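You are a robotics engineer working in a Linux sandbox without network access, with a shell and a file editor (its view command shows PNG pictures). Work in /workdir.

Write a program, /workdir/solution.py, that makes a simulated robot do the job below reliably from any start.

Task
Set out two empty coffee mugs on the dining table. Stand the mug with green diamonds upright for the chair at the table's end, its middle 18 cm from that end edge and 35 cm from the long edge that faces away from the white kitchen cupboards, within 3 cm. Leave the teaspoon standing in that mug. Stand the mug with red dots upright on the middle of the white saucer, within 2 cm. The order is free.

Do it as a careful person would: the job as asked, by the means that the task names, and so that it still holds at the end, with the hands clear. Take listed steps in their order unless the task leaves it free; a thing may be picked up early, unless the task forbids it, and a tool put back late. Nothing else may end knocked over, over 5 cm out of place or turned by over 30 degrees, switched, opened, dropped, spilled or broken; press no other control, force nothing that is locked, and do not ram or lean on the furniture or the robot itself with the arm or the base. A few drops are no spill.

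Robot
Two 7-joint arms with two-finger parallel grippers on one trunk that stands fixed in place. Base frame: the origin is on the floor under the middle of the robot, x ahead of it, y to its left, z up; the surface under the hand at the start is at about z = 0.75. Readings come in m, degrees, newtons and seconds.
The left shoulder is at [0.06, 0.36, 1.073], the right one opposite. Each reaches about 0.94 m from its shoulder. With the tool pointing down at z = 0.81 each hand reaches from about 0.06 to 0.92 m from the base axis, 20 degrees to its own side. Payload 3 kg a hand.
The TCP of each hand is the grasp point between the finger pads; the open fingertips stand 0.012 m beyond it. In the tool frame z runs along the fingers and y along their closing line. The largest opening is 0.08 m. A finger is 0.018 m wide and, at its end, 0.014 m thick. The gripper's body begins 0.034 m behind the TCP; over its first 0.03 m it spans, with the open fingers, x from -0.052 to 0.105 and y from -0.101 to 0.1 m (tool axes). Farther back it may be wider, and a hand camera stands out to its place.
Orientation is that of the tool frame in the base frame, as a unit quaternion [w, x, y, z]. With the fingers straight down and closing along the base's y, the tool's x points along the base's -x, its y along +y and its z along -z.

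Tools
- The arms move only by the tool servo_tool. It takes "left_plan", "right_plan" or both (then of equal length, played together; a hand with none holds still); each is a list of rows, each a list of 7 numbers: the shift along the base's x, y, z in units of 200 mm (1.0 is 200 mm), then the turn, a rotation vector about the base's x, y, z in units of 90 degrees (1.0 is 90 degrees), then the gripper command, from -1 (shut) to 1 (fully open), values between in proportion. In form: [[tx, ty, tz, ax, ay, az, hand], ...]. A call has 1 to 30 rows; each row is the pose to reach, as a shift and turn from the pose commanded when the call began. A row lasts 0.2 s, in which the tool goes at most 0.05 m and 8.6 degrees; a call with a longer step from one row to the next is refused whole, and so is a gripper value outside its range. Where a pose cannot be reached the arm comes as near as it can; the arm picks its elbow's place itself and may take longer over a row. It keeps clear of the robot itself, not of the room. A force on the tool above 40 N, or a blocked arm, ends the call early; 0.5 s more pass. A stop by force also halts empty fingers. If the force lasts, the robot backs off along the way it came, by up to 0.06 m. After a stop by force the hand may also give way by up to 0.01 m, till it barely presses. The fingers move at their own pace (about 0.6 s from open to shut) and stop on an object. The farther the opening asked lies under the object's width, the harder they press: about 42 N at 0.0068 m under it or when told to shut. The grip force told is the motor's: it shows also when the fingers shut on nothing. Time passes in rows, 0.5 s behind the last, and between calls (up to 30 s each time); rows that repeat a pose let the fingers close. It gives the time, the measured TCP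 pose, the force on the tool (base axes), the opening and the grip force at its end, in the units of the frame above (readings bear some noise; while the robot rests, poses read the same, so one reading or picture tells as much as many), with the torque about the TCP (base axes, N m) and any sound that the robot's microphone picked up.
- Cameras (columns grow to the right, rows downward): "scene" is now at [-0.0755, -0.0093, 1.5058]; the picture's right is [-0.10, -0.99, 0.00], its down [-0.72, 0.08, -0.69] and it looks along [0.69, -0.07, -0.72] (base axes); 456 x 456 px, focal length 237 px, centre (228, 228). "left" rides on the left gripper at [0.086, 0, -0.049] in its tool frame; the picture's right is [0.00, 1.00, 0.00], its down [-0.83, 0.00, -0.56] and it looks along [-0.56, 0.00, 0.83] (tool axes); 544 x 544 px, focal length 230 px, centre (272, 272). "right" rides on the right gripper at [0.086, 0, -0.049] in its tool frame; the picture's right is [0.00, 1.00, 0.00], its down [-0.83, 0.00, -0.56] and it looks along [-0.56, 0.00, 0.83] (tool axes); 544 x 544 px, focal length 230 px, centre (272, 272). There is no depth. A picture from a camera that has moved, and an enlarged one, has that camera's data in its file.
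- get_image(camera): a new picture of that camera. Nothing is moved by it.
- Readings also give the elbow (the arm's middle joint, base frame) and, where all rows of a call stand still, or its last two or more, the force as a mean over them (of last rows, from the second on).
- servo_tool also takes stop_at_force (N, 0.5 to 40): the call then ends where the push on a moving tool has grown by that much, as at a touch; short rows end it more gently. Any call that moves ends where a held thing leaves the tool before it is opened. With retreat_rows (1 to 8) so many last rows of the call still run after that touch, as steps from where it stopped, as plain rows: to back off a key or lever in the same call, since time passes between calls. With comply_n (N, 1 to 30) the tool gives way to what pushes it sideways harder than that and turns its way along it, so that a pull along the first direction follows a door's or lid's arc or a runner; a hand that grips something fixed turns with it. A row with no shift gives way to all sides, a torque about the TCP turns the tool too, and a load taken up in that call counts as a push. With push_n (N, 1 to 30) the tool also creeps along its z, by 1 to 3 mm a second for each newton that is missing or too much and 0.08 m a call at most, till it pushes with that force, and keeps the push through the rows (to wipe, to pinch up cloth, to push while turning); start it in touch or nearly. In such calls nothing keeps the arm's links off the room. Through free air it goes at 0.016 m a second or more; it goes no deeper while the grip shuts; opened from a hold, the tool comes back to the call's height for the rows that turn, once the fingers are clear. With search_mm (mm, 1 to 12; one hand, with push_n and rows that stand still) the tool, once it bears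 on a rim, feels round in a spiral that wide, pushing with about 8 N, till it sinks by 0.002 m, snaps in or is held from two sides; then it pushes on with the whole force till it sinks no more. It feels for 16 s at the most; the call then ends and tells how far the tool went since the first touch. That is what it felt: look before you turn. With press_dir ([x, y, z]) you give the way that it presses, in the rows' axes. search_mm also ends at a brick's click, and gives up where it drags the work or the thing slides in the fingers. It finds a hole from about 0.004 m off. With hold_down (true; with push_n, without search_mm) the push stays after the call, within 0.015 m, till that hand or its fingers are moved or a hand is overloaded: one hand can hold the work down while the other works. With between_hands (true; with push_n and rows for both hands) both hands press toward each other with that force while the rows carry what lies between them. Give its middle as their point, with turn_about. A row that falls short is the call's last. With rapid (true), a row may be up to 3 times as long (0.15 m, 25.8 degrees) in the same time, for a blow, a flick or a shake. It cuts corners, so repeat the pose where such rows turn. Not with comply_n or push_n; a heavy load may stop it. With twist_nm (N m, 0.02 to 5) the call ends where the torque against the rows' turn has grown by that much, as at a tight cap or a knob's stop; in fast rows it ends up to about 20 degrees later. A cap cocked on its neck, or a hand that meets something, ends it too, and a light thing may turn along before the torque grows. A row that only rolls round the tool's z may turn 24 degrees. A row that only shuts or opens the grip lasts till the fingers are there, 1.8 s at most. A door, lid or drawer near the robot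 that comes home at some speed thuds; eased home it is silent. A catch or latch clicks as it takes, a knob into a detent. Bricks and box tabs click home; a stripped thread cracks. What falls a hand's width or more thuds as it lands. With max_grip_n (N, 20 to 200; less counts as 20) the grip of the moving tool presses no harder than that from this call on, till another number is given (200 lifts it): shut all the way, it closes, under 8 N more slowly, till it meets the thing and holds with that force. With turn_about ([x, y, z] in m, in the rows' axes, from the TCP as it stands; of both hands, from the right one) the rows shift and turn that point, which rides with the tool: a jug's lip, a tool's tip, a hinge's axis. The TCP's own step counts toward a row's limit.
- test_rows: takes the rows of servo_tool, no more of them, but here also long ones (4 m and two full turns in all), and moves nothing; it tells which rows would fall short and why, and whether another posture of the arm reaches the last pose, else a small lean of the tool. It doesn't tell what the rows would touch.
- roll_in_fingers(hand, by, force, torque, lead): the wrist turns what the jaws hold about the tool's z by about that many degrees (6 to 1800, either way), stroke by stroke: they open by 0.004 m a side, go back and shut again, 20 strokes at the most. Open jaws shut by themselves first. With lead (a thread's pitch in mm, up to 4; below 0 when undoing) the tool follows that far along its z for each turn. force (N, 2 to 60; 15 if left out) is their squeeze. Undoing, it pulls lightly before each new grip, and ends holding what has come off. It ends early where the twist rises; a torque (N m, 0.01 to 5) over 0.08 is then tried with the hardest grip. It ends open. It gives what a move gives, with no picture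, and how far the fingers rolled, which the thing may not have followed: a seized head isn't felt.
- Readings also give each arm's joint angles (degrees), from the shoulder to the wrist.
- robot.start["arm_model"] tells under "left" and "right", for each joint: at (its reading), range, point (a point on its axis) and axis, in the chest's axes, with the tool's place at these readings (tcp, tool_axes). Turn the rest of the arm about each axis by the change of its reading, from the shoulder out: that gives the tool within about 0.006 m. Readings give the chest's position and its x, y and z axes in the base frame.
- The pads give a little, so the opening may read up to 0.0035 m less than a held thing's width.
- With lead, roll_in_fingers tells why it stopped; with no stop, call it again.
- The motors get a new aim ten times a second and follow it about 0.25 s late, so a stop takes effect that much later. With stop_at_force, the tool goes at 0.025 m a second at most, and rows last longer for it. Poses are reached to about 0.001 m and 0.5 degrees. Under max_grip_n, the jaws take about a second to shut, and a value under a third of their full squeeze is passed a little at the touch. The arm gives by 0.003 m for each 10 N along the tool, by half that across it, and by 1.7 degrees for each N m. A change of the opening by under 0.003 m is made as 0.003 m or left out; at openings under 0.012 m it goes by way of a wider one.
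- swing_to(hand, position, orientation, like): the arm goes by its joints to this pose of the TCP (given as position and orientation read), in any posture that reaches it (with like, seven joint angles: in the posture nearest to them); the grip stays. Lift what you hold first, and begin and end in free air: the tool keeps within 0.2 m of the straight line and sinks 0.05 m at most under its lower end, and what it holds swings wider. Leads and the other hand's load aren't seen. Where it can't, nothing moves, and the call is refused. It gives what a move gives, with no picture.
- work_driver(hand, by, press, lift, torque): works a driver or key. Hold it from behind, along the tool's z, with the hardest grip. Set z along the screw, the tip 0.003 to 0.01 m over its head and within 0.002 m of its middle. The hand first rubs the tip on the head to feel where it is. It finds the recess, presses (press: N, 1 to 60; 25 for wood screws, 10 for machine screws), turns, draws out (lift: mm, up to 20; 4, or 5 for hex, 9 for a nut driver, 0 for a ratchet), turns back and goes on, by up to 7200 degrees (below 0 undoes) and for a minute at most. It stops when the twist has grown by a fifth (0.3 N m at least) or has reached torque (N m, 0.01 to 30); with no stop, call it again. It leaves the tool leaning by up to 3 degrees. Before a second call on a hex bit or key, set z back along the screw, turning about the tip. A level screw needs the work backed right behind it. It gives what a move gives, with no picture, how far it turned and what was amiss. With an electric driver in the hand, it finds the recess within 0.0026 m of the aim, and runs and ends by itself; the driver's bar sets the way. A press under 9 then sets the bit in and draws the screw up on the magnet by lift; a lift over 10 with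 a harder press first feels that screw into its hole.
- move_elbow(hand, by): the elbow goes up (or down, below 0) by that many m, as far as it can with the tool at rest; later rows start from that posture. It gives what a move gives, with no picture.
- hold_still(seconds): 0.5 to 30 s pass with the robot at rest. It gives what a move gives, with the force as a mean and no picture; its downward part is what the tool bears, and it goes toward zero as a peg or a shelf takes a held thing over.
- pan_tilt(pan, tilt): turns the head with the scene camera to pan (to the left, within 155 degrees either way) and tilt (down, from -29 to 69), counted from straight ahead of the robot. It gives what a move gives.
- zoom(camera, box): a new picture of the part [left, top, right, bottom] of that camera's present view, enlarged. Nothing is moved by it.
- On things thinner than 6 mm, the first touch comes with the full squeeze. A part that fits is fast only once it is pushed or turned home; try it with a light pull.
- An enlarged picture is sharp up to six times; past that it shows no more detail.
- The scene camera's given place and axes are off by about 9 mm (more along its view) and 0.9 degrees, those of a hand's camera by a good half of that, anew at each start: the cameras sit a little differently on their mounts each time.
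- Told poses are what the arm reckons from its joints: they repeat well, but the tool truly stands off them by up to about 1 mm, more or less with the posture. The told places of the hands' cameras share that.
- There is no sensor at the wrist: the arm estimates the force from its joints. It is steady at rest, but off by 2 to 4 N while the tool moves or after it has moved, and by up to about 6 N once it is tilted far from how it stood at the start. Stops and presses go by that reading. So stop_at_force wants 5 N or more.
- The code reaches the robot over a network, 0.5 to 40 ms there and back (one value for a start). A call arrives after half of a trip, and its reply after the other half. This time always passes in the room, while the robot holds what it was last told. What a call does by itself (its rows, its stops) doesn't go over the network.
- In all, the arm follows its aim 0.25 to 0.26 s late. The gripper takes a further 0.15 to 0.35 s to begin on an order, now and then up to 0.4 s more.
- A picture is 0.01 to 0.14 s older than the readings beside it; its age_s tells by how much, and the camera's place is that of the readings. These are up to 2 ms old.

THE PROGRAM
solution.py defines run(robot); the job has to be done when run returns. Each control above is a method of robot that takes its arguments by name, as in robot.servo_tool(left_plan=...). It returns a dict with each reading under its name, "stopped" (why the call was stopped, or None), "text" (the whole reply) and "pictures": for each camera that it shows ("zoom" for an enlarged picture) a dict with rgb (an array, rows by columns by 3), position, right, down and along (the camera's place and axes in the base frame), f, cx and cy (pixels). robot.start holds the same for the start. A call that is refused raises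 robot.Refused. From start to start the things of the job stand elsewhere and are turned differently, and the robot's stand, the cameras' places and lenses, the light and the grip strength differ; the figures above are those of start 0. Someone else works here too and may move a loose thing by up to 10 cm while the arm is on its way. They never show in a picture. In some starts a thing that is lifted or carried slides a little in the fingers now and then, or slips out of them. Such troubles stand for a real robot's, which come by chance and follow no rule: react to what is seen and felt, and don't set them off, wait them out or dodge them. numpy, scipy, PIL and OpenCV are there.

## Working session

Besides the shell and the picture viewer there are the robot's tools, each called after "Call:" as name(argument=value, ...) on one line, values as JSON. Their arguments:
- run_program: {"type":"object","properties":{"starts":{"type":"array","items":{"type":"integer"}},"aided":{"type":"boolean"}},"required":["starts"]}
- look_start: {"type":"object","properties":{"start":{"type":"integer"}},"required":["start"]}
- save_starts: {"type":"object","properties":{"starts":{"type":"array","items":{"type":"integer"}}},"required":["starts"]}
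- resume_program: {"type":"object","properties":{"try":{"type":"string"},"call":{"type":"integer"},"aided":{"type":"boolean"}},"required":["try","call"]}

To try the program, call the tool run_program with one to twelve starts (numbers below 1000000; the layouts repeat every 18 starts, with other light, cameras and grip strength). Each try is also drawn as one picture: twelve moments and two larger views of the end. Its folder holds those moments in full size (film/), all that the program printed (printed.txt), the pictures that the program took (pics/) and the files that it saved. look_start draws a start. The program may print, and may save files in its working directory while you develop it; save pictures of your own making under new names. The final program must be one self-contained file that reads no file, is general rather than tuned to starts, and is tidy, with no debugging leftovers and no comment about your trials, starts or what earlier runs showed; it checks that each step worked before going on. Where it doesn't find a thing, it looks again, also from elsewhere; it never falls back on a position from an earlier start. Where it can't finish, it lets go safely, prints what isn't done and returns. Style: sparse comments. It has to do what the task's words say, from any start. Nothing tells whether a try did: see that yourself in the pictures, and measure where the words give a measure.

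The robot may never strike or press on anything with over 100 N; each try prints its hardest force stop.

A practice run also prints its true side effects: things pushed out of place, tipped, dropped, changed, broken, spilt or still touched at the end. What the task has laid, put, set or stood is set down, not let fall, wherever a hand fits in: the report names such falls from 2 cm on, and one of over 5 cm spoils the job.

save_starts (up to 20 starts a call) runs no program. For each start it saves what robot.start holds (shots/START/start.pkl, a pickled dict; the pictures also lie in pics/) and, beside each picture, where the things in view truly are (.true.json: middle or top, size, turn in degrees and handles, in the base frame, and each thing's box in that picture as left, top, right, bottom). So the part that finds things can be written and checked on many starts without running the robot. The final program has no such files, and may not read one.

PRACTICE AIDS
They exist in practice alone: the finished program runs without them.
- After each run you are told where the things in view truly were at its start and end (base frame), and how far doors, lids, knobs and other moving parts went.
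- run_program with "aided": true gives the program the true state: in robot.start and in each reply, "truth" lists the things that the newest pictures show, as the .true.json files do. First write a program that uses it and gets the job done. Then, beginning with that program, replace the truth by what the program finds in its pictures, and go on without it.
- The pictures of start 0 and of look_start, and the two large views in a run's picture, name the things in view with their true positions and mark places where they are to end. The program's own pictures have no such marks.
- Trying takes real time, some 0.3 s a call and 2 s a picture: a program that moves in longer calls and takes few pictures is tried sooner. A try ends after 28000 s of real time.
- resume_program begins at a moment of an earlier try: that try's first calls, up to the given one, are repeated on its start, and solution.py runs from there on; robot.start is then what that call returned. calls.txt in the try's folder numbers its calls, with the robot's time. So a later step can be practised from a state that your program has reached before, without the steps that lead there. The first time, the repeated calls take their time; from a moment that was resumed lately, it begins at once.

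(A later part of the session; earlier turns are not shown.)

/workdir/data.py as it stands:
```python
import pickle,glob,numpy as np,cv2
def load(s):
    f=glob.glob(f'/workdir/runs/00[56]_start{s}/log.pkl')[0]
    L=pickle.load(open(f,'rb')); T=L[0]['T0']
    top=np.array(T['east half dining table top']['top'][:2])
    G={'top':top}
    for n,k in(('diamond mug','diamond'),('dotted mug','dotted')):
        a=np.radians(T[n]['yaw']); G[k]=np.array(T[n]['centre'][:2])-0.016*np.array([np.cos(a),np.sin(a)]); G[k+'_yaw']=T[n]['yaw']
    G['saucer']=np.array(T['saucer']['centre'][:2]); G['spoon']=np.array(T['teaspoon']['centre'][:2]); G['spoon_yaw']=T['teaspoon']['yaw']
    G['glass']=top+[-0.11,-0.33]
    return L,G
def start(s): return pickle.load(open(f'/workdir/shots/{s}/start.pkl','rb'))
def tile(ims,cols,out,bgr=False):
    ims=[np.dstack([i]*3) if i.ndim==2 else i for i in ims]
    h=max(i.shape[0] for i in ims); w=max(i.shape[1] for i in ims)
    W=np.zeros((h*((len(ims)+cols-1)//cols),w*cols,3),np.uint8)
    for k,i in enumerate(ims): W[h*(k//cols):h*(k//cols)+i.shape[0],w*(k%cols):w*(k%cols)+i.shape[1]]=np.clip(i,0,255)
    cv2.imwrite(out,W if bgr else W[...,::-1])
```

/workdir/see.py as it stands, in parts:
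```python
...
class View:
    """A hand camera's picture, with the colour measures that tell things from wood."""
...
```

```bash
cd /workdir && cat > ev.sh <<'E'
#!/bin/bash
# compact events: drop survey moves
grep -v -e 'gather_views' runs/$1/events.txt | grep -v -E 'servo . [0-9]+ t [0-9.]+ \[ *[0-9.]+ +-?[0-9.]+ +1\.(0[4-9]|1)' | sed -E 's/np\.float64//g; s/array//g; s/ +/ /g; s/([0-9]\.[0-9]{3})[0-9]+/\1/g' | cut -c1-${2:-210}
E
chmod +x ev.sh; ./ev.sh 011_start1 | sed -n '22,120p'
```

```text
fit_saucer (([ 0.504, -0.001]), 0.959) 0.0s
 servo l 2 t 39.1 [ 0.512 -0.043 0.846 12.174 0.126 -0.102] w 0.003 F [-0.7, 0.4, -3.6] j [ 36 28 6 115 -4 37 57] 
 servo l 15 t 41.2 [ 0.512 -0.043 0.838 12.174 0.138 -0.216] w 0.003 F [0.2, 3.0, 0.1] j [ 36 29 6 115 -4 36 57] stopped in row 8 (left hand): the force on the tool changed by as much as was asked; the c 
 servo l 1 t 42.3 [ 0.512 -0.043 0.838 12.174 0.138 -0.216] w 0.035 F [0.8, 3.1, 2.0] j [ 36 29 6 115 -4 36 57] 
 servo l 7 t 44.2 [ 0.512 -0.043 1. 12.174 0.126 -0.102] w 0.035 F [0.6, 1.9, 0.3] j [ 35 14 7 111 -2 55 55] 
find_saucer ([ 0.51 , -0.003]) 0.1s
find_mug Mug(xy=([ 0.496, -0.016]), handle=(48.0), foot=0.0) 0.4s
find_mug Mug(xy=([ 0.448, -0.179]), handle=(0.0), foot=0.0) 0.3s
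fit_mug (([ 0.499, -0.008]), 0.519) 0.0s
find_standing_spoon None 0.0s
find_spoon Spoon(xy=([ 0.681, -0.079]), yaw=(324.75)) 2.4s
plan_spoon_into 5.3 right [ 0.659 -0.063 0.764 154.75 18. 0. ] [ 0.751 -0.245 0.855 100. -58. 0. ] Hold(along=-0.027, pitch=18, flip=False, skew=10) 0.4s
plan_spoon_aside 2.3 right [ 0.671 -0.072 0.762 144.75 0. 0. ] [ 0.562 -0.308 0.762 80. 0. 0. ] Hold(along=-0.012, pitch=0, flip=False, skew=0) lift 0.035 via [ 0.662 -0.211] 1.0s
plan_spoon_aside 1.7 right [ 0.671 -0.072 0.762 144.75 0. 0. ] [ 0.562 -0.268 0.762 80. 0. 0. ] Hold(along=-0.012, pitch=0, flip=False, skew=0) lift 0.035 via [ 0.617 -0.17 ] 1.4s
plan_mug 1.4 right [ 0.472 -0.208 0.82 40. 0. 0. ] [ 0.775 -0.301 0.82 40. 0. 0. ] lift 0.035 via [ 0.623 -0.255] 1.1s
STEP move_mug
 servo r 10 t 69.9 [ 0.471 -0.208 0.921 39.986 0.147 -0.068] w 0.035 F [0.2, 0.2, -0.1] j [ 19 -4 2 148 0 36 -20] 
look 15 right pick
fit_mug (([ 0.446, -0.179]), 0.867) 0.0s
 servo r 7 t 72.8 [ 0.47 -0.208 0.862 39.878 0.147 -0.069] w 0.035 F [-0.8, -0.1, 0.5] j [ 19 5 2 149 -1 26 -19] 
look 16 right pick
fit_mug (([ 0.457, -0.18 ]), 0.066) 0.0s
SETBACK the mug is not where it was seen
 servo r 6 t 74.6 [ 0.469 -0.208 1. 39.878 0.039 -0.108] w 0.035 F [0.1, -0.1, -1.6] j [ 18 -14 2 145 0 48 -20] 
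find_saucer ([ 0.51 , -0.003]) 0.1s
find_mug Mug(xy=([ 0.496, -0.015]), handle=(48.0), foot=0.0) 0.4s
find_mug Mug(xy=([ 0.494, -0.245]), handle=(0.0), foot=0.0) 0.4s
fit_mug (([ 0.498, -0.007]), 0.574) 0.0s
find_standing_spoon None 0.0s
find_spoon Spoon(xy=([ 0.68 , -0.078]), yaw=(325.5)) 3.0s
plan_spoon_into 5.2 right [ 0.658 -0.063 0.764 155.5 18. 0. ] [ 0.751 -0.245 0.855 100. -58. 0. ] Hold(along=-0.027, pitch=18, flip=False, skew=10) 0.5s
plan_spoon_aside 1.5 right [ 0.67 -0.071 0.762 145.5 0. 0. ] [ 0.642 -0.188 0.762 80. 0. 0. ] Hold(along=-0.012, pitch=0, flip=False, skew=0) lift 0.035 via [ 0.656 -0.13 ] 1.1s
plan_spoon_aside 1.7 right [ 0.67 -0.071 0.762 145.5 0. 0. ] [ 0.562 -0.268 0.762 80. 0. 0. ] Hold(along=-0.012, pitch=0, flip=False, skew=0) lift 0.035 via [ 0.616 -0.17 ] 1.4s
plan_mug 0.0 right [ 0.494 -0.207 0.82 0. 0. 0. ] [ 0.751 -0.235 0.82 0. 0. 0. ] lift 0.035 via [ 0.622 -0.221] 1.4s
STEP move_mug
 servo r 8 t 101.1 [ 0.494 -0.207 0.921 0.115 0. -0.458] w 0.036 F [0.0, 0.0, -0.2] j [ 19 0 1 144 -1 36 20] 
look 23 right pick
fit_mug (([ 0.493, -0.246]), 0.858) 0.0s
 servo r 7 t 104.0 [ 0.493 -0.209 0.861 0.115 0. 0. ] w 0.036 F [0.1, 0.2, 1.4] j [ 18 8 1 146 0 27 19] 
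look 24 right pick
fit_mug (([ 0.493, -0.246]), 0.835) 0.0s
 servo r 5 t 106.2 [ 0.493 -0.208 0.82 0.115 0. 0. ] w 0.036 F [-0.7, -0.6, 0.7] j [ 18 15 1 145 -1 20 20] 
 servo r 1 t 107.6 [ 0.493 -0.209 0.821 0.115 0. -0.344] w 0.005 F [-0.4, -0.4, 1.0] j [ 19 14 0 145 -1 21 20] 
 servo r 3 t 108.7 [ 0.493 -0.209 0.834 -0.344 0.001 0.458] w 0.005 F [0.1, -0.2, -4.2] j [ 18 12 1 145 1 22 19] 
 servo r 2 t 109.6 [ 0.493 -0.209 0.855 0.229 0.114 0.229] w 0.005 F [0.0, 0.1, -4.2] j [ 18 9 1 146 0 26 19] 
 servo r 7 t 111.5 [ 0.622 -0.221 0.855 0.114 -0.114 -0.229] w 0.005 F [-1.3, -0.1, -3.1] j [ 16 24 -2 121 1 35 13] 
 servo r 7 t 113.5 [ 0.751 -0.235 0.855 -0.344 -0.115 0. ] w 0.005 F [0.1, -0.2, -3.1] j [12 42 -2 90 2 48 10] 
 servo r 2 t 114.7 [ 0.751 -0.235 0.837 0.229 -0.115 0.114] w 0.005 F [0.5, 0.3, -1.9] j [12 43 -2 90 2 47 9] 
 servo r 15 t 118.4 [ 0.751 -0.235 0.821 -0.343 0.228 -0.344] w 0.005 F [-0.7, 0.5, -0.5] j [12 45 -2 89 2 46 10] stopped in row 15 (right hand): the force on the tool changed by as much as was asked; the 
 servo r 1 t 119.6 [ 0.751 -0.235 0.821 -0.344 0.115 0.114] w 0.036 F [0.1, 0.1, -1.4] j [12 45 -2 89 2 46 9] 
 servo r 8 t 121.7 [ 0.751 -0.235 0.999 -0.344 0.23 0.114] w 0.036 F [0.5, 0.4, -2.2] j [12 31 -2 85 1 64 10] 
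find_saucer ([ 0.51 , -0.003]) 0.1s
find_mug Mug(xy=([ 0.496, -0.015]), handle=(48.0), foot=0.0) 0.5s
find_mug Mug(xy=([ 0.749, -0.272]), handle=(352.0), foot=0.0) 0.4s
fit_mug (([ 0.498, -0.007]), 0.567) 0.0s
find_standing_spoon None 0.0s
find_spoon Spoon(xy=([ 0.68 , -0.078]), yaw=(325.5)) 3.2s
plan_spoon_into 5.0 right [ 0.658 -0.063 0.764 155.5 18. 0. ] [ 0.735 -0.248 0.855 120. -58. 0. ] Hold(along=-0.027, pitch=18, flip=False, skew=10) 0.5s
plan_spoon_aside 1.8 right [ 0.67 -0.072 0.762 145.5 0. 0. ] [ 0.522 -0.268 0.762 80. 0. 0. ] Hold(along=-0.012, pitch=0, flip=False, skew=0) lift 0.035 via [ 0.596 -0.17 ] 1.6s
STEP lay_spoon_aside
 servo r 12 t 147.8 [ 0.597 -0.191 1.03 83.261 6.657 -0.067] w 0.028 F [-1.4, -0.5, 0.2] j [ 19 6 0 116 -7 60 -60] 
 servo r 12 t 150.7 [ 0.67 -0.072 0.862 145.196 -0.144 -0.075] w 0.028 F [-0.9, 0.2, 1.6] j [ 19 37 7 98 -6 46 -117] 
look 31 right pick
fit_spoon (Spoon(xy=([ 0.682, -0.08 ]), yaw=(324.0)), 0.491) 0.1s
 servo r 8 t 154.1 [ 0.672 -0.073 0.792 144.253 -0.144 -0.074] w 0.028 F [0.7, 0.7, 1.5] j [ 21 44 5 96 -5 40 -116] 
look 32 right pick
fit_spoon (Spoon(xy=([ 0.683, -0.079]), yaw=(324.0)), 0.584) 0.1s
 servo r 6 t 156.8 [ 0.673 -0.072 0.774 144.253 -0.253 -0.039] w 0.028 F [-0.2, 0.2, -0.5] j [ 20 47 5 95 -6 39 -116] 
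 servo r 6 t 158.6 [ 0.673 -0.072 0.763 143.782 0.253 0.038] w 0.028 F [0.0, -0.1, 0.6] j [ 21 48 5 95 -6 38 -115] 
 servo r 1 t 159.7 [ 0.673 -0.072 0.763 143.782 0.253 0.038] w 0.005 F [0.0, -0.2, 0.6] j [ 21 48 5 95 -6 38 -115] 
 servo r 3 t 160.8 [ 0.672 -0.072 0.777 143.782 0.253 0.038] w 0.005 F [0.3, 1.3, -3.0] j [ 21 46 5 95 -6 39 -115] 
 servo r 1 t 161.6 [ 0.673 -0.072 0.796 144.253 -0.074 0.144] w 0.005 F [0.1, 0.3, -0.8] j [ 20 44 6 96 -6 41 -116] 
 servo r 7 t 163.5 [ 0.596 -0.17 0.798 113.097 -0.222 -0.128] w 0.005 F [0.5, 1.4, 0.5] j [ 19 30 0 122 0 28 -94] 
 servo r 7 t 165.7 [ 0.521 -0.268 0.796 79.611 0.015 0.161] w 0.0 F [0.8, 1.0, -0.2] j [ 21 20 -8 142 9 19 -75] stopped in row 7 (right hand): the held thing left the tool; the commanded pose is now the 
 servo r 1 t 166.8 [ 0.521 -0.268 0.796 79.611 0.103 0.235] w 0.015 F [0.8, 1.0, -0.3] j [ 21 20 -8 142 9 19 -75] 
SETBACK stopped in row 7 (right hand): the held thing left the tool; the commanded pose is now the measured one
 servo r 9 t 169.2 [ 0.521 -0.268 1. 79.611 0.103 0.235] w 0.015 F [0.4, 0.6, -1.7] j [ 22 -8 -11 139 -2 49 -67] 
find_saucer ([ 0.51 , -0.003]) 0.1s
find_mug Mug(xy=([ 0.496, -0.016]), handle=(48.0), foot=0.0) 0.4s
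find_mug Mug(xy=([ 0.749, -0.272]), handle=(356.0), foot=0.0) 0.4s
fit_mug (([ 0.498, -0.007]), 0.560) 0.0s
find_standing_spoon None 0.0s
find_spoon Spoon(xy=([ 0.517, -0.272]), yaw=(258.0)) 2.8s
plan_spoon_into 0.0 right [ 0.523 -0.246 0.765 78. 30. 0. ] [ 0.754 -0.245 0.856 80. -46. 0. ] Hold(along=-0.027, pitch=30, flip=False, skew=0) 0.6s
STEP stand_spoon
 servo r 15 t 194.6 [ 0.523 -0.246 0.866 77.993 29.986 -0.023] w 0.028 F [-0.1, -0.3, -0.1] j [ 28 17 -7 129 -28 55 -36] 
look 39 right pick
fit_spoon (Spoon(xy=([ 0.516, -0.271]), yaw=(258.0)), 0.529) 0.0s
 servo r 8 t 198.0 [ 0.522 -0.244 0.794 77.993 29.986 -0.023] w 0.028 F [-0.2, -0.1, 1.7] j [ 28 26 -7 128 -30 47 -32] 
look 40 right pick
fit_spoon (Spoon(xy=([ 0.516, -0.271]), yaw=(257.25)), 0.448) 0.1s
 servo r 6 t 200.7 [ 0.521 -0.245 0.777 77.554 30.013 0.026] w 0.028 F [-0.1, 0.1, 0.7] j [ 28 29 -7 128 -30 46 -31] 
 servo r 6 t 202.4 [ 0.521 -0.246 0.766 77.064 29.93 -0.013] w 0.028 F [0.2, 0.9, 0.5] j [ 28 30 -7 127 -31 45 -30] 
 servo r 1 t 203.8 [ 0.521 -0.246 0.765 77.064 29.93 -0.013] w 0.005 F [0.2, 1.4, 0.8] j [ 28 30 -7 127 -31 45 -30] 
 servo r 3 t 204.9 [ 0.522 -0.245 0.78 77.064 29.93 -0.013] w 0.005 F [0.5, -0.4, -1.4] j [ 27 28 -7 127 -30 46 -31] 
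 servo r 8 t 207.0 [ 0.521 -0.245 0.936 76.977 29.948 -0.036] w 0.005 F [0.3, 0.4, -1.5] j [ 27 8 -5 128 -26 64 -39] 
 servo r 13 t 210.2 [ 0.755 -0.245 0.961 80.137 -45.813 -0.413] w 0.005 F [-0.2, 0.0, 0.2] j [ -5 32 7 96 53 56 -112] 
look 41 right stand_spoon
fit_hold (Hold(along=(-0.028), pitch=(32.5), flip=False, skew=0.0), 0.877) 0.2s
```

```bash
cd /workdir && ./ev.sh 011_start1 | sed -n '1,24p'; echo; ./ev.sh 011_start4 | grep -n -E 'STEP|SETBACK' 
```

```text
find_saucer ([0.508, 0.003]) 0.1s
find_mug Mug(xy=([0.708, 0.03 ]), handle=(92.0), foot=0.0) 0.3s
find_mug Mug(xy=([ 0.447, -0.179]), handle=(0.0), foot=0.0) 0.3s
find_table Table(yaw=(-0.5), side=(0.408), end=(-0.445)) 0.9s
find_standing_spoon None 0.0s
find_spoon Spoon(xy=([ 0.68 , -0.078]), yaw=(324.75)) 2.4s
plan_mug 0.1 left [ 0.715 -0.007 0.82 12. 0. 0. ] [ 0.516 -0.039 0.828 12. 0. 0. ] lift 0.035 via [ 0.616 -0.023] 0.8s
STEP move_mug
 servo l 14 t 26.1 [ 0.716 -0.008 0.922 12.048 0.102 0.126] w 0.035 F [0.1, 1.9, 0.9] j [26 46 4 71 -3 63 43] 
look 6 left pick
fit_mug (([0.708, 0.03 ]), 0.643) 0.0s
 servo l 7 t 29.0 [ 0.716 -0.007 0.861 12.048 0.204 0.252] w 0.035 F [-0.9, 0.5, -0.8] j [27 51 4 72 -4 57 43] 
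look 7 left pick
fit_mug (([0.71, 0.03]), 0.624) 0.0s
 servo l 5 t 31.2 [ 0.717 -0.006 0.821 12.048 -0.078 -0.354] w 0.035 F [-1.7, 0.6, 0.1] j [26 55 4 72 -4 53 43] 
 servo l 1 t 32.3 [ 0.717 -0.006 0.821 11.934 -0.24 0.09 ] w 0.006 F [0.2, 2.9, 2.4] j [27 55 4 72 -4 54 43] 
 servo l 3 t 33.5 [ 0.717 -0.007 0.834 11.934 -0.054 -0.582] w 0.006 F [-1.6, 2.1, -1.0] j [26 53 4 72 -3 54 43] 
 servo l 2 t 34.4 [ 0.717 -0.006 0.855 12.048 0.09 0.24 ] w 0.006 F [-1.0, 2.7, -1.9] j [27 52 4 72 -4 57 43] 
 servo l 6 t 36.1 [ 0.616 -0.024 0.86 12.06 -0.216 -0.138] w 0.008 F [3.8, -2.0, -4.3] j [31 37 4 98 -4 45 49] 
 servo l 6 t 37.8 [ 0.515 -0.038 0.862 12.06 0.078 0.354] w 0.003 F [0.1, 1.8, -4.8] j [ 36 26 6 115 -4 39 56] 
look 8 left move_mug
fit_saucer (([ 0.504, -0.001]), 0.959) 0.0s
 servo l 2 t 39.1 [ 0.512 -0.043 0.846 12.174 0.126 -0.102] w 0.003 F [-0.7, 0.4, -3.6] j [ 36 28 6 115 -4 37 57] 
 servo l 15 t 41.2 [ 0.512 -0.043 0.838 12.174 0.138 -0.216] w 0.003 F [0.2, 3.0, 0.1] j [ 36 29 6 115 -4 36 57] stopped in row 8 (left hand): the force on the tool changed by as much as was asked; the c 

8:STEP move_mug
37:STEP move_mug
62:STEP lay_spoon_aside
70:SETBACK the spoon is not where it was seen
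80:STEP lay_spoon_aside
88:SETBACK the spoon is not where it was seen
98:STEP lay_spoon_aside
106:SETBACK the spoon is not where it was seen
116:STEP lay_spoon_aside
124:SETBACK the spoon is not where it was seen
134:STEP stand_spoon
145:SETBACK the fingers hold nothing
155:STEP lay_spoon_aside
181:STEP stand_spoon
198:SETBACK the fingers hold nothing
```

```bash
cd /workdir && ./ev.sh 011_start4 170 | awk '/STEP lay|STEP stand/{p=1} /find_saucer/{p=0} p||/find_spoon/' | head -150
```

```text
find_spoon Spoon(xy=([ 0.743, -0.058]), yaw=(95.25)) 2.3s
find_spoon Spoon(xy=([ 0.744, -0.056]), yaw=(95.25)) 2.8s
find_spoon Spoon(xy=([ 0.743, -0.054]), yaw=(95.25)) 3.1s
STEP lay_spoon_aside
 servo r 12 t 123.0 [ 0.639 -0.189 1.032 81.703 23.616 -0.327] w 0.061 F [0.9, -1.2, 0.4] j [ 19 18 4 99 -22 76 -51] 
 servo r 12 t 125.9 [ 0.744 -0.066 0.865 143.134 30.005 0.264] w 0.061 F [1.2, -1.4, -0.4] j [ 24 44 4 87 -45 44 -84] 
look 23 right pick
fit_spoon (Spoon(xy=([ 0.745, -0.058]), yaw=(96.75)), 0.546) 0.1s
 servo r 8 t 129.3 [ 0.746 -0.071 0.795 144.649 30.312 0.074] w 0.061 F [1.3, -1.1, -0.1] j [ 24 52 2 85 -49 38 -81] 
look 24 right pick
fit_spoon (Spoon(xy=([ 0.74 , -0.067]), yaw=(105.75)), 0.228) 0.0s
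SETBACK the spoon is not where it was seen
 servo r 9 t 132.5 [ 0.746 -0.07 1. 144.744 29.967 -0.281] w 0.061 F [1.5, -2.1, -1.8] j [ 21 33 8 87 -40 52 -94] 
find_spoon Spoon(xy=([ 0.743, -0.057]), yaw=(95.25)) 3.1s
STEP lay_spoon_aside
 servo r 12 t 161.3 [ 0.639 -0.19 1.032 81.802 23.681 0.354] w 0.061 F [1.2, -1.4, 0.5] j [ 25 19 -3 99 -20 76 -53] 
 servo r 12 t 164.2 [ 0.744 -0.068 0.865 143.011 29.979 -0.257] w 0.061 F [1.3, -1.6, 0.6] j [ 26 44 1 88 -43 42 -85] 
look 31 right pick
fit_spoon (Spoon(xy=([ 0.745, -0.057]), yaw=(96.0)), 0.532) 0.1s
 servo r 8 t 167.7 [ 0.746 -0.07 0.794 144.39 29.868 -0.226] w 0.061 F [2.3, -1.9, 0.7] j [ 26 52 -1 85 -46 37 -82] 
look 32 right pick
fit_spoon (Spoon(xy=([ 0.74 , -0.067]), yaw=(105.75)), 0.226) 0.1s
SETBACK the spoon is not where it was seen
 servo r 9 t 170.1 [ 0.745 -0.07 1. 144.381 29.762 -0.193] w 0.061 F [2.2, -1.5, 0.1] j [ 24 33 5 87 -38 52 -95] 
find_spoon Spoon(xy=([ 0.744, -0.056]), yaw=(95.25)) 3.1s
STEP lay_spoon_aside
 servo r 12 t 199.9 [ 0.639 -0.19 1.032 81.777 23.567 0.107] w 0.061 F [1.6, -1.4, 0.2] j [ 30 19 -8 99 -18 76 -54] 
 servo r 12 t 202.8 [ 0.744 -0.067 0.865 143.361 29.98 -0.163] w 0.061 F [1.7, -0.9, 0.8] j [ 29 44 -3 88 -40 41 -87] 
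look 39 right pick
fit_spoon (Spoon(xy=([ 0.746, -0.061]), yaw=(96.75)), 0.533) 0.0s
 servo r 8 t 206.2 [ 0.747 -0.074 0.795 144.573 29.92 -0.065] w 0.061 F [0.9, -1.5, 0.4] j [ 29 52 -4 86 -42 35 -84] 
look 40 right pick
fit_spoon (Spoon(xy=([ 0.741, -0.066]), yaw=(106.5)), 0.226) 0.1s
SETBACK the spoon is not where it was seen
 servo r 9 t 208.7 [ 0.747 -0.073 1. 144.731 29.762 -0.099] w 0.061 F [2.1, -1.6, -0.1] j [ 28 32 0 88 -34 50 -97] 
find_spoon Spoon(xy=([ 0.743, -0.055]), yaw=(95.25)) 3.0s
STEP lay_spoon_aside
 servo r 12 t 235.7 [ 0.639 -0.189 1.031 81.521 23.824 0.118] w 0.061 F [1.2, -2.0, 1.2] j [ 34 19 -13 99 -17 76 -54] 
 servo r 12 t 238.8 [ 0.744 -0.068 0.865 143.529 29.927 -0.231] w 0.061 F [1.9, -1.2, 0.4] j [ 33 44 -8 89 -35 39 -89] 
look 47 right pick
fit_spoon (Spoon(xy=([ 0.745, -0.057]), yaw=(96.0)), 0.544) 0.1s
 servo r 8 t 242.2 [ 0.746 -0.069 0.795 143.975 29.831 -0.075] w 0.061 F [1.8, -1.9, 0.8] j [ 33 52 -9 86 -37 34 -86] 
look 48 right pick
fit_spoon (Spoon(xy=([ 0.742, -0.066]), yaw=(106.5)), 0.239) 0.0s
SETBACK the spoon is not where it was seen
 servo r 9 t 245.4 [ 0.746 -0.068 1.001 144.003 29.797 -0.18 ] w 0.061 F [1.0, -1.7, -0.4] j [ 31 33 -4 87 -32 51 -98] 
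find_spoon Spoon(xy=([ 0.743, -0.057]), yaw=(95.25)) 2.8s
STEP stand_spoon
 servo r 17 t 273.9 [ 0.746 -0.084 0.866 -94.731 17.984 -0.174] w 0.031 F [2.7, -0.2, 1.4] j [ 34 47 -20 84 41 51 90] 
look 55 right pick
fit_spoon (Spoon(xy=([ 0.746, -0.057]), yaw=(96.75)), 0.530) 0.0s
 servo r 8 t 277.4 [ 0.748 -0.084 0.794 -93.08 17.985 -0.241] w 0.031 F [1.0, -0.2, 2.3] j [ 32 55 -17 80 43 47 86] 
look 56 right pick
fit_spoon (Spoon(xy=([ 0.745, -0.055]), yaw=(97.5)), 0.523) 0.0s
 servo r 6 t 280.1 [ 0.749 -0.083 0.776 -92.638 18.073 0.073] w 0.031 F [2.3, -1.7, 1.8] j [ 32 57 -17 79 45 46 85] 
 servo r 6 t 281.9 [ 0.748 -0.083 0.765 -92.651 17.995 0.155] w 0.031 F [1.1, -1.0, 1.5] j [ 32 58 -17 78 45 45 84] 
 servo r 1 t 283.0 [ 0.749 -0.083 0.768 -92.676 17.999 0.315] w 0.001 F [1.8, -1.8, 8.2] j [ 32 58 -17 79 45 45 84] 
 servo r 1 t 284.5 [ 0.749 -0.083 0.768 -92.729 17.982 0.142] w 0.014 F [1.2, -1.6, 2.9] j [ 32 58 -17 78 45 46 84] 
SETBACK the fingers hold nothing
 servo r 10 t 287.1 [ 0.748 -0.083 0.997 -92.638 17.913 0.077] w 0.014 F [1.4, -1.1, 2.3] j [ 35 37 -22 80 34 63 95] 
find_spoon Spoon(xy=([ 0.738, -0.057]), yaw=(108.75)) 2.7s
STEP lay_spoon_aside
 servo r 14 t 312.9 [ 0.741 -0.069 0.865 -23.337 -22.079 -0.272] w 0.061 F [1.8, -1.0, 1.6] j [ 46 46 -25 92 -1 32 54] 
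look 63 right pick
fit_spoon (Spoon(xy=([ 0.737, -0.06 ]), yaw=(111.0)), 0.405) 0.0s
 servo r 8 t 316.2 [ 0.741 -0.071 0.794 -20.909 -22.055 -0.036] w 0.061 F [2.2, -1.7, 0.7] j [ 44 53 -22 91 0 25 53] 
look 64 right pick
fit_spoon (Spoon(xy=([ 0.74 , -0.057]), yaw=(105.0)), 0.395) 0.0s
 servo r 6 t 319.0 [ 0.743 -0.07 0.777 -26.961 -21.917 0.04 ] w 0.061 F [1.4, -2.0, 0.7] j [ 45 56 -24 88 1 27 59] 
 servo r 6 t 320.7 [ 0.743 -0.068 0.765 -26.961 -21.917 0.04 ] w 0.061 F [2.1, -1.0, 1.3] j [ 44 58 -23 87 1 26 59] 
 servo r 1 t 322.0 [ 0.743 -0.068 0.767 -26.825 -22.006 0.154] w 0.002 F [1.5, -1.5, 3.4] j [ 44 58 -23 87 1 26 59] 
 servo r 3 t 323.1 [ 0.742 -0.068 0.777 -26.961 -21.917 0.04 ] w 0.002 F [1.3, -1.1, 0.3] j [ 45 56 -24 88 1 27 59] 
 servo r 2 t 324.2 [ 0.743 -0.069 0.8 -27.281 -22.253 -0.297] w 0.002 F [1.1, -1.4, 0.4] j [ 46 54 -24 89 1 29 59] 
 servo r 7 t 326.4 [ 0.634 -0.158 0.8 -31.745 -21.845 0.341] w 0.002 F [1.8, -1.8, 0.5] j [ 53 38 -31 122 -1 13 63] 
 servo r 7 t 328.3 [ 0.53 -0.247 0.799 -39.686 -21.967 -0.045] w 0.002 F [1.3, -0.4, 0.3] j [ 64 30 -44 146 -2 2 68] 
 servo r 3 t 329.4 [ 0.529 -0.248 0.776 -40.167 -21.996 -0.061] w 0.002 F [0.8, -1.1, 0.4] j [ 61 33 -39 145 -1 0 69] 
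 servo r 6 t 331.1 [ 0.529 -0.247 0.77 -40.167 -21.996 -0.061] w 0.002 F [2.0, -1.6, 1.5] j [ 60 34 -38 144 0 -1 69] stopped in row 6 (right hand): the force on the tool 
 servo r 1 t 332.3 [ 0.529 -0.247 0.77 -40.167 -21.996 -0.061] w 0.027 F [2.0, -1.5, 1.4] j [ 60 34 -38 145 0 -1 69] 
 servo r 10 t 335.6 [ 0.529 -0.248 0.999 -40.167 -21.996 -0.061] w 0.027 F [1.7, -1.5, 0.6] j [ 137 20 -119 146 -2 32 60] 
find_spoon Spoon(xy=([ 0.527, -0.227]), yaw=(117.0)) 2.5s
STEP stand_spoon
 servo r 13 t 359.7 [ 0.539 -0.251 0.864 -62.936 30.383 -0.111] w 0.027 F [0.7, -0.1, 3.1] j [105 -80 -99 127 -57 66 104] 
look 71 right pick
fit_spoon (Spoon(xy=([ 0.526, -0.228]), yaw=(117.75)), 0.553) 0.0s
 servo r 8 t 363.1 [ 0.538 -0.253 0.795 -62.28 30.075 0.251] w 0.027 F [1.7, 0.0, 4.0] j [ 109 -79 -108 126 -60 59 101] 
look 72 right pick
fit_spoon (Spoon(xy=([ 0.525, -0.228]), yaw=(117.75)), 0.529) 0.0s
 servo r 6 t 365.7 [ 0.538 -0.253 0.777 -61.891 29.89 -0.214] w 0.027 F [1.1, 0.0, 2.6] j [ 110 -80 -110 125 -61 58 100] 
 servo r 6 t 367.5 [ 0.538 -0.252 0.766 -62.425 29.84 -0.194] w 0.027 F [2.1, 0.0, 4.6] j [ 110 -80 -112 124 -62 57 101] 
 servo r 1 t 368.6 [ 0.537 -0.253 0.766 -62.45 29.898 -0.099] w 0.006 F [2.0, -0.4, 4.4] j [ 110 -80 -112 124 -62 57 101] 
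 servo r 3 t 369.7 [ 0.538 -0.252 0.779 -62.417 30.18 0.153] w 0.006 F [1.1, -1.1, 1.6] j [ 110 -80 -110 125 -61 58 100] 
 servo r 8 t 371.8 [ 0.538 -0.253 0.935 -62.062 30.045 0.045] w 0.006 F [1.9, -0.3, 2.9] j [103 -74 -91 128 -48 70 103] 
 servo r 15 t 375.5 [ 0.775 -0.23 0.96 -19.963 -46.176 -0.131] w 0.001 F [1.7, -1.5, -0.1] j [ 137 -55 -110 105 -110 58 95] 
look 73 right stand_spoon
fit_hold (Hold(along=(-0.029), pitch=(50.0), flip=False, skew=0.0), 0.595) 0.2s
fit_mug (([ 0.752, -0.223]), 0.902) 0.0s
 servo r 1 t 376.9 [ 0.775 -0.231 0.96 -19.919 -46.157 -0.027] w 0.015 F [1.6, -1.2, 0.2] j [ 137 -55 -110 105 -110 58 95] 
SETBACK the fingers hold nothing
 servo r 2 t 377.8 [ 0.775 -0.231 1. -19.971 -46.072 -0.149] w 0.015 F [1.8, -1.7, -0.4] j [ 135 -52 -107 105 -106 59 92] 
find_spoon None 2.9s
```

```bash
cd /workdir && ./ev.sh 011_start8 190 | awk '/STEP lay/{q=1} q' | head -120
```

```text
STEP lay_spoon_aside
 servo l 18 t 125.9 [ 0.618 -0.064 0.862 -98.76 0.236 -0.099] w 0.027 F [-1.1, 1.6, 1.0] j [ 31 41 7 90 -6 50 -58] 
look 23 left pick
fit_spoon (Spoon(xy=([ 0.619, -0.062]), yaw=(82.5)), 0.568) 0.0s
 servo l 8 t 129.5 [ 0.618 -0.075 0.791 -97.703 0.237 -0.097] w 0.027 F [-0.9, 0.7, 0.9] j [ 33 50 6 87 -7 45 -56] 
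look 24 left pick
fit_spoon (Spoon(xy=([ 0.62 , -0.056]), yaw=(81.75)), 0.467) 0.0s
 servo l 6 t 132.3 [ 0.618 -0.067 0.774 -98.188 -0.237 0.098] w 0.027 F [-1.0, 1.1, 0.9] j [ 32 51 7 88 -8 42 -57] 
 servo l 6 t 134.0 [ 0.617 -0.068 0.763 -98.188 -0.237 0.098] w 0.027 F [-0.1, 0.4, 1.1] j [ 32 52 7 87 -8 41 -56] 
 servo l 1 t 135.2 [ 0.619 -0.068 0.763 -98.189 0.162 -0.012] w 0.005 F [-0.5, 0.9, -0.1] j [ 32 52 6 86 -8 42 -56] 
 servo l 3 t 136.3 [ 0.617 -0.068 0.777 -98.188 -0.237 0.098] w 0.005 F [-1.8, 1.4, 0.3] j [ 32 50 7 88 -8 42 -57] 
 servo l 2 t 137.3 [ 0.618 -0.068 0.798 -98.189 0.162 -0.012] w 0.005 F [-2.1, 0.4, -1.3] j [ 32 48 7 88 -8 44 -56] 
 servo l 3 t 138.5 [ 0.57 -0.078 0.796 -89.677 -0.161 -0.487] w 0.005 F [-1.2, 0.7, -0.5] j [ 36 43 5 97 -4 40 -46] 
 servo l 3 t 139.7 [ 0.522 -0.093 0.797 -80.022 -0.014 0.161] w 0.005 F [-0.2, 1.7, -0.6] j [ 42 40 3 104 -4 36 -33] 
 servo l 3 t 140.8 [ 0.522 -0.091 0.774 -80.183 -0.014 0.161] w 0.005 F [-1.0, 1.2, 1.1] j [ 41 42 3 104 -4 34 -33] 
 servo l 6 t 142.6 [ 0.522 -0.091 0.763 -79.699 0.059 0.249] w 0.005 F [-0.5, 1.6, 1.4] j [ 42 44 3 103 -4 33 -33] 
 servo l 1 t 143.7 [ 0.522 -0.091 0.763 -79.699 0.059 0.249] w 0.027 F [-0.7, 1.7, 1.6] j [ 42 44 3 103 -4 33 -33] 
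 servo l 10 t 146.3 [ 0.522 -0.092 1. -79.699 0.059 0.249] w 0.027 F [-0.9, 0.9, 0.5] j [ 39 21 6 101 -2 58 -34] 
find_saucer ([0.485, 0.119]) 0.1s
find_mug Mug(xy=([0.485, 0.119]), handle=(284.0), foot=0.0) 0.5s
find_mug Mug(xy=([ 0.694, -0.228]), handle=(8.0), foot=0.0) 0.5s
fit_mug (([0.488, 0.122]), 0.500) 0.0s
find_standing_spoon None 0.0s
find_spoon Spoon(xy=([0.854, 0.244]), yaw=(179.25)) 3.2s
plan_spoon_into inf 0.1s
plan_spoon_aside inf 0.6s
find_saucer ([0.486, 0.12 ]) 0.1s
find_mug Mug(xy=([0.485, 0.119]), handle=(80.0), foot=0.0) 0.4s
find_mug Mug(xy=([ 0.694, -0.228]), handle=(8.0), foot=0.0) 0.4s
fit_mug (([0.487, 0.123]), 0.476) 0.0s
find_standing_spoon None 0.0s
find_spoon Spoon(xy=([0.866, 0.245]), yaw=(178.5)) 2.8s
plan_spoon_into inf 0.1s
plan_spoon_aside inf 0.5s
find_saucer ([0.486, 0.119]) 0.1s
find_mug Mug(xy=([0.485, 0.119]), handle=(80.0), foot=0.0) 0.5s
find_mug Mug(xy=([ 0.694, -0.228]), handle=(8.0), foot=0.0) 0.4s
fit_mug (([0.487, 0.122]), 0.501) 0.0s
find_standing_spoon None 0.0s
find_spoon Spoon(xy=([0.866, 0.244]), yaw=(178.5)) 2.8s
plan_spoon_into inf 0.1s
plan_spoon_aside inf 0.5s
find_saucer ([0.485, 0.119]) 0.1s
find_mug Mug(xy=([0.485, 0.119]), handle=(80.0), foot=0.0) 0.4s
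find_mug Mug(xy=([ 0.694, -0.228]), handle=(8.0), foot=0.0) 0.4s
fit_mug (([0.488, 0.122]), 0.488) 0.0s
find_standing_spoon None 0.0s
find_spoon Spoon(xy=([0.868, 0.245]), yaw=(178.5)) 2.7s
plan_spoon_into inf 0.1s
plan_spoon_aside inf 0.5s
find_saucer ([0.485, 0.12 ]) 0.1s
find_mug Mug(xy=([0.485, 0.119]), handle=(80.0), foot=0.0) 0.4s
find_mug Mug(xy=([ 0.694, -0.228]), handle=(8.0), foot=0.0) 0.4s
fit_mug (([0.488, 0.122]), 0.454) 0.0s
find_standing_spoon None 0.0s
find_spoon Spoon(xy=([ 0.525, -0.102]), yaw=(101.25)) 2.7s
plan_spoon_into 5.6 right [ 0.53 -0.128 0.765 -78.75 30. 0. ] [ 0.715 -0.246 0.856 -40. -46. 0. ] Hold(along=-0.027, pitch=30, flip=False, skew=0) 0.4s
plan_spoon_aside 9.5 left [ 0.532 -0.139 0.764 -78.75 15. 0. ] [ 0.447 -0.237 0.764 -80. 15. 0. ] Hold(along=-0.038, pitch=15, flip=False, skew=0) lift 0.035 via [ 0.414 -0.123] 3.0s
STEP stand_spoon
 servo r 15 t 256.0 [ 0.53 -0.129 0.864 -78.281 29.925 -0.146] w 0.027 F [-3.1, 0.5, 1.3] j [ 44 18 -24 131 59 44 52] 
look 55 right pick
fit_spoon (Spoon(xy=([ 0.522, -0.088]), yaw=(100.5)), 0.542) 0.0s
 servo r 8 t 260.3 [ 0.526 -0.115 0.796 -79.801 29.802 -0.142] w 0.027 F [-2.3, 1.0, 2.2] j [ 42 28 -18 128 70 40 44] 
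look 56 right pick
fit_spoon (Spoon(xy=([ 0.522, -0.088]), yaw=(100.5)), 0.503) 0.0s
 servo r 6 t 262.9 [ 0.526 -0.114 0.776 -79.282 30.338 0.469] w 0.027 F [-4.3, 2.8, 2.4] j [ 40 31 -16 127 73 39 41] 
 servo r 6 t 264.7 [ 0.526 -0.114 0.766 -79.333 29.791 -0.017] w 0.027 F [-3.2, 0.5, 1.2] j [ 41 33 -18 126 74 40 40] 
 servo r 1 t 266.0 [ 0.526 -0.115 0.766 -79.801 29.802 -0.142] w 0.006 F [-2.9, 0.6, 1.2] j [ 41 33 -18 126 74 40 41] 
 servo r 3 t 267.2 [ 0.526 -0.114 0.78 -79.292 29.806 -0.173] w 0.006 F [-3.5, 0.5, 1.0] j [ 42 31 -18 127 72 40 42] 
 servo r 8 t 269.3 [ 0.526 -0.115 0.936 -79.393 30.211 -0.078] w 0.006 F [-3.6, 1.2, 2.0] j [ 45 8 -24 133 50 46 64] 
 servo r 15 t 272.9 [ 0.715 -0.245 0.961 -39.908 -45.885 0.263] w 0.006 F [2.6, -2.7, 0.9] j [ 65 34 -56 118 -35 20 91] 
look 57 right stand_spoon
fit_hold (Hold(along=(-0.033), pitch=(32.5), flip=False, skew=0.0), 0.765) 0.2s
fit_mug (([ 0.697, -0.228]), 0.860) 0.0s
 servo r 1 t 273.8 [ 0.719 -0.249 0.966 -40.114 -43.325 0.08 ] w 0.006 F [2.2, -1.8, 1.5] j [ 62 32 -53 116 -32 22 87] 
 servo r 9 t 278.0 [ 0.719 -0.246 0.877 -39.967 -43.854 -0.316] w 0.006 F [2.8, -2.8, 2.1] j [ 59 44 -50 116 -30 14 93] 
 servo r 8 t 280.1 [ 0.719 -0.247 0.861 -39.999 -43.439 0.076] w 0.006 F [2.8, -3.6, 1.0] j [ 58 46 -49 115 -30 12 94] 
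 servo r 1 t 281.3 [ 0.719 -0.247 0.861 -40.099 -43.425 0.116] w 0.023 F [2.8, -3.6, 1.3] j [ 58 46 -49 115 -30 12 94] 
 servo r 8 t 283.4 [ 0.687 -0.222 0.905 -39.959 -43.403 0.176] w 0.023 F [1.3, -3.0, -2.3] j [ 68 38 -54 121 -32 16 94] 
 servo r 4 t 284.8 [ 0.687 -0.221 1. -39.938 -43.263 0.125] w 0.023 F [0.9, -2.3, 0.2] j [ 74 26 -60 120 -34 27 89] 
find_saucer ([0.485, 0.119]) 0.1s
find_mug Mug(xy=([0.485, 0.119]), handle=(76.0), foot=0.0) 0.4s
find_mug Mug(xy=([ 0.694, -0.229]), handle=(8.0), foot=0.0) 0.4s
fit_mug (([0.487, 0.122]), 0.507) 0.0s
find_standing_spoon None 0.0s
find_spoon Spoon(xy=([0.864, 0.245]), yaw=(178.5)) 2.8s
```

```bash
cd /workdir && grep -v gather runs/011_start10/events.txt | sed -E 's/np\.float64//g; s/array//g; s/ +/ /g' | awk '/STEP lay|STEP stand/{p=1} /find_saucer/{p=0} p||/find_spoon/' | grep -v -E ' 1\.(0[4-9]|1)[0-9]* ' | cut -c1-170| head -60
```

```text
find_spoon Spoon(xy=([ 0.776, -0.077]), yaw=(270.0)) 2.4s
find_spoon Spoon(xy=([ 0.777, -0.076]), yaw=(270.75)) 2.7s
find_spoon Spoon(xy=([ 0.777, -0.077]), yaw=(271.5)) 3.1s
STEP lay_spoon_aside
 servo r 21 t 121.4 [ 0.776 -0.052 0.864 123.16 15.366 -0.087] w 0.044 F [0.6, 1.4, -0.5] j [ 23 57 5 62 -23 61 -86] 
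look 23 right pick
fit_spoon (Spoon(xy=([ 0.78, -0.08]), yaw=(270.75)), 0.5642556394054463) 0.1s
 servo r 8 t 124.9 [ 0.78 -0.056 0.794 123.19 14.85 -0.325] w 0.044 F [2.8, 0.1, -1.5] j [ 23 64 5 59 -23 56 -85] 
look 24 right pick
fit_spoon (Spoon(xy=([ 0.781, -0.08 ]), yaw=(270.75)), 0.43154312997846656) 0.1s
 servo r 6 t 127.6 [ 0.781 -0.055 0.776 122.59 14.974 0.316] w 0.044 F [0.8, 0.3, -1.4] j [ 23 67 5 56 -23 57 -85] 
 servo r 6 t 129.3 [ 0.781 -0.054 0.765 122.577 15.331 -0.009] w 0.044 F [1.7, 1.9, -0.1] j [ 23 69 4 55 -23 56 -85] 
 servo r 1 t 130.6 [ 0.781 -0.054 0.765 122.577 15.331 -0.009] w 0.0019 F [1.9, 1.8, 0.0] j [ 23 69 4 55 -23 56 -85] 
 servo r 1 t 131.8 [ 0.781 -0.054 0.765 122.577 15.331 -0.009] w 0.0149 F [2.0, 2.1, -0.2] j [ 23 69 4 55 -23 56 -85] 
SETBACK the fingers hold nothing
 servo r 10 t 134.3 [ 0.78 -0.055 1. 122.724 15.226 0.066] w 0.0149 F [0.7, 0.5, -2.6] j [ 23 50 7 54 -21 75 -90] 
find_spoon Spoon(xy=([ 0.783, -0.077]), yaw=(282.0)) 3.2s
STEP lay_spoon_aside
 servo r 20 t 166.3 [ 0.78 -0.066 0.865 118.331 15.257 -0.005] w 0.0344 F [0.9, 0.4, -1.1] j [ 25 57 1 62 -18 62 -84] 
look 31 right pick
fit_spoon (Spoon(xy=([ 0.787, -0.08 ]), yaw=(282.75)), 0.5875503436054532) 0.1s
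 servo r 8 t 169.8 [ 0.783 -0.069 0.793 118.645 14.837 0.015] w 0.0344 F [0.9, 0.2, -1.2] j [ 24 65 1 58 -18 58 -84] 
look 32 right pick
fit_spoon (Spoon(xy=([ 0.788, -0.081]), yaw=(282.75)), 0.35911454826439915) 0.1s
 servo r 6 t 172.6 [ 0.786 -0.069 0.776 118.645 14.837 0.015] w 0.0344 F [1.0, -0.5, -1.7] j [ 24 68 1 55 -19 57 -84] 
 servo r 6 t 174.3 [ 0.785 -0.07 0.764 118.645 14.837 0.015] w 0.0344 F [0.6, 1.2, -0.7] j [ 24 69 1 55 -19 57 -84] 
 servo r 1 t 176.2 [ 0.785 -0.069 0.764 118.601 15.167 0.348] w 0.0022 F [0.2, 1.2, 0.4] j [ 24 69 1 54 -19 57 -84] 
 servo r 3 t 177.3 [ 0.785 -0.07 0.779 119.045 15.026 -0.308] w 0.0022 F [0.6, 1.6, -1.5] j [ 24 66 1 57 -19 56 -84] 
 servo r 2 t 178.2 [ 0.786 -0.069 0.799 118.645 14.837 0.015] w 0.0022 F [1.2, 0.4, -1.6] j [ 24 64 1 57 -19 58 -84] 
 servo r 4 t 179.6 [ 0.728 -0.043 0.798 110.637 15.207 -0.04 ] w 0.0022 F [2.4, 0.8, -1.9] j [ 28 56 0 73 -19 55 -71] 
 servo r 6 t 181.3 [ 0.682 -0.148 0.8 79.539 14.763 -0.128] w 0.0022 F [-0.3, -0.1, -0.5] j [ 27 44 -6 94 -11 51 -50] 
 servo r 3 t 182.4 [ 0.682 -0.148 0.776 80.268 14.922 -0.047] w 0.0022 F [2.0, 0.3, -1.6] j [ 26 47 -6 93 -11 49 -50] 
 servo r 6 t 184.1 [ 0.682 -0.148 0.764 80.131 15.206 0.321] w 0.0022 F [0.6, -0.5, -0.7] j [ 26 48 -6 92 -11 49 -50] 
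 servo r 1 t 185.3 [ 0.682 -0.148 0.764 80.131 15.206 0.321] w 0.0282 F [1.0, -0.1, -0.2] j [ 26 48 -6 92 -11 49 -50] 
 servo r 10 t 187.8 [ 0.681 -0.148 1. 80.131 15.206 0.321] w 0.0282 F [1.1, -0.5, -1.0] j [ 26 28 -5 90 -11 72 -54] 
find_spoon Spoon(xy=([ 0.675, -0.154]), yaw=(236.25)) 2.9s
STEP stand_spoon
 servo r 12 t 212.7 [ 0.689 -0.132 0.865 56.378 29.969 -0.245] w 0.0279 F [1.7, -2.3, 0.7] j [ 31 53 -10 67 -8 86 -31] 
look 39 right pick
fit_spoon (Spoon(xy=([ 0.673, -0.156]), yaw=(235.5)), 0.5447673564382697) 0.1s
 servo r 8 t 216.1 [ 0.688 -0.134 0.795 55.309 30.065 -0.211] w 0.0279 F [1.5, -1.4, 0.5] j [ 30 59 -10 66 -7 81 -29] 
look 40 right pick
fit_spoon (Spoon(xy=([ 0.673, -0.157]), yaw=(237.0)), 0.48478403315645724) 0.0s
 servo r 6 t 219.5 [ 0.687 -0.135 0.777 57.106 29.981 0.216] w 0.0279 F [0.7, -0.6, -0.5] j [ 30 61 -9 66 -8 79 -30] 
 servo r 6 t 221.2 [ 0.686 -0.134 0.766 57.106 29.981 0.216] w 0.0279 F [1.6, -1.5, 0.9] j [ 30 62 -9 66 -8 78 -30] 
 servo r 1 t 222.4 [ 0.687 -0.135 0.766 57.106 29.981 0.216] w 0.0065 F [1.7, -1.3, 0.6] j [ 30 62 -9 66 -8 78 -30] 
 servo r 3 t 223.5 [ 0.687 -0.134 0.78 57.049 30.03 -0.169] w 0.0065 F [2.3, -1.0, -1.1] j [ 30 60 -9 67 -8 79 -30] 
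 servo r 8 t 225.6 [ 0.687 -0.135 0.934 57.049 30.03 -0.169] w 0.0065 F [-0.2, 0.3, -0.2] j [ 32 47 -12 67 -8 91 -33] 
 servo r 13 t 228.9 [ 0.816 -0.243 0.961 59.876 -45.995 0.145] w 0.0062 F [0.9, -0.7, -0.7] j [ -9 38 16 91 50 37 -95] 
look 41 right stand_spoon
fit_hold (Hold(along=(-0.024500000000000004), pitch=(36.0), flip=False, skew=0.0), 0.9357687185781973) 0.2s
fit_mug (([ 0.802, -0.262]), 0.9122992019653322) 0.0s
 servo r 1 t 229.9 [ 0.815 -0.239 0.959 59.821 -40.217 -0.212] w 0.0062 F [2.3, -0.3, -0.9] j [ -5 37 13 90 44 38 -88] 
 servo r 10 t 234.0 [ 0.815 -0.239 0.867 60.369 -40.108 0.088] w 0.0059 F [1.9, 1.4, -3.2] j [ -6 47 15 88 46 32 -95] 
 servo r 8 t 236.2 [ 0.815 -0.239 0.853 59.992 -39.751 0.136] w 0.0059 F [2.0, -1.4, -0.6] j [ -6 48 15 88 46 31 -95] 
 servo r 1 t 237.3 [ 0.815 -0.238 0.853 59.992 -39.751 0.136] w 0.0239 F [2.7, -0.6, -1.6] j [ -6 48 15 88 46 31 -95] 
 servo r 8 t 239.4 [ 0.796 -0.272 0.899 59.992 -39.751 0.136] w 0.0239 F [2.2, 0.4, -3.0] j [-10 40 15 95 46 34 -96] 
 servo r 5 t 241.0 [ 0.795 -0.272 1.001 59.899 -39.77 0.17 ] w 0.0239 F [2.8, 0.1, -1.9] j [ -9 30 14 95 42 42 -88] 
find_spoon None 2.5s
```

```bash
cd /workdir && cat > lv.py <<'E'
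import pickle,sys,glob,numpy as np
from data import tile
def L(run): return pickle.load(open(glob.glob(f'/workdir/runs/{run}/log.pkl')[0],'rb'))
def views(D,idx):
    import see
    return [see.View(D['views'][i]['pic'],D['views'][i]['pose'],D['views'][i]['opening'],D['mounts'][D['views'][i]['side']]) for i in idx]
def surveys(D):
    out=[];cur=[]
    for i,v in enumerate(D['views']):
        if v['tag']=='gather_views':
            cur.append(i)
            if len(cur)==6: out.append(cur);cur=[]
    return out
if __name__=='__main__':
    D=L(sys.argv[1]); idx=eval('list(np.r_['+sys.argv[2]+'])')
    tile([D['views'][i]['pic']['rgb'] for i in idx],int(sys.argv[3]) if len(sys.argv)>3 else 3,'/tmp/m.png')
E
python3 lv.py 011_start8 25:31
```

```text
(no output)
```

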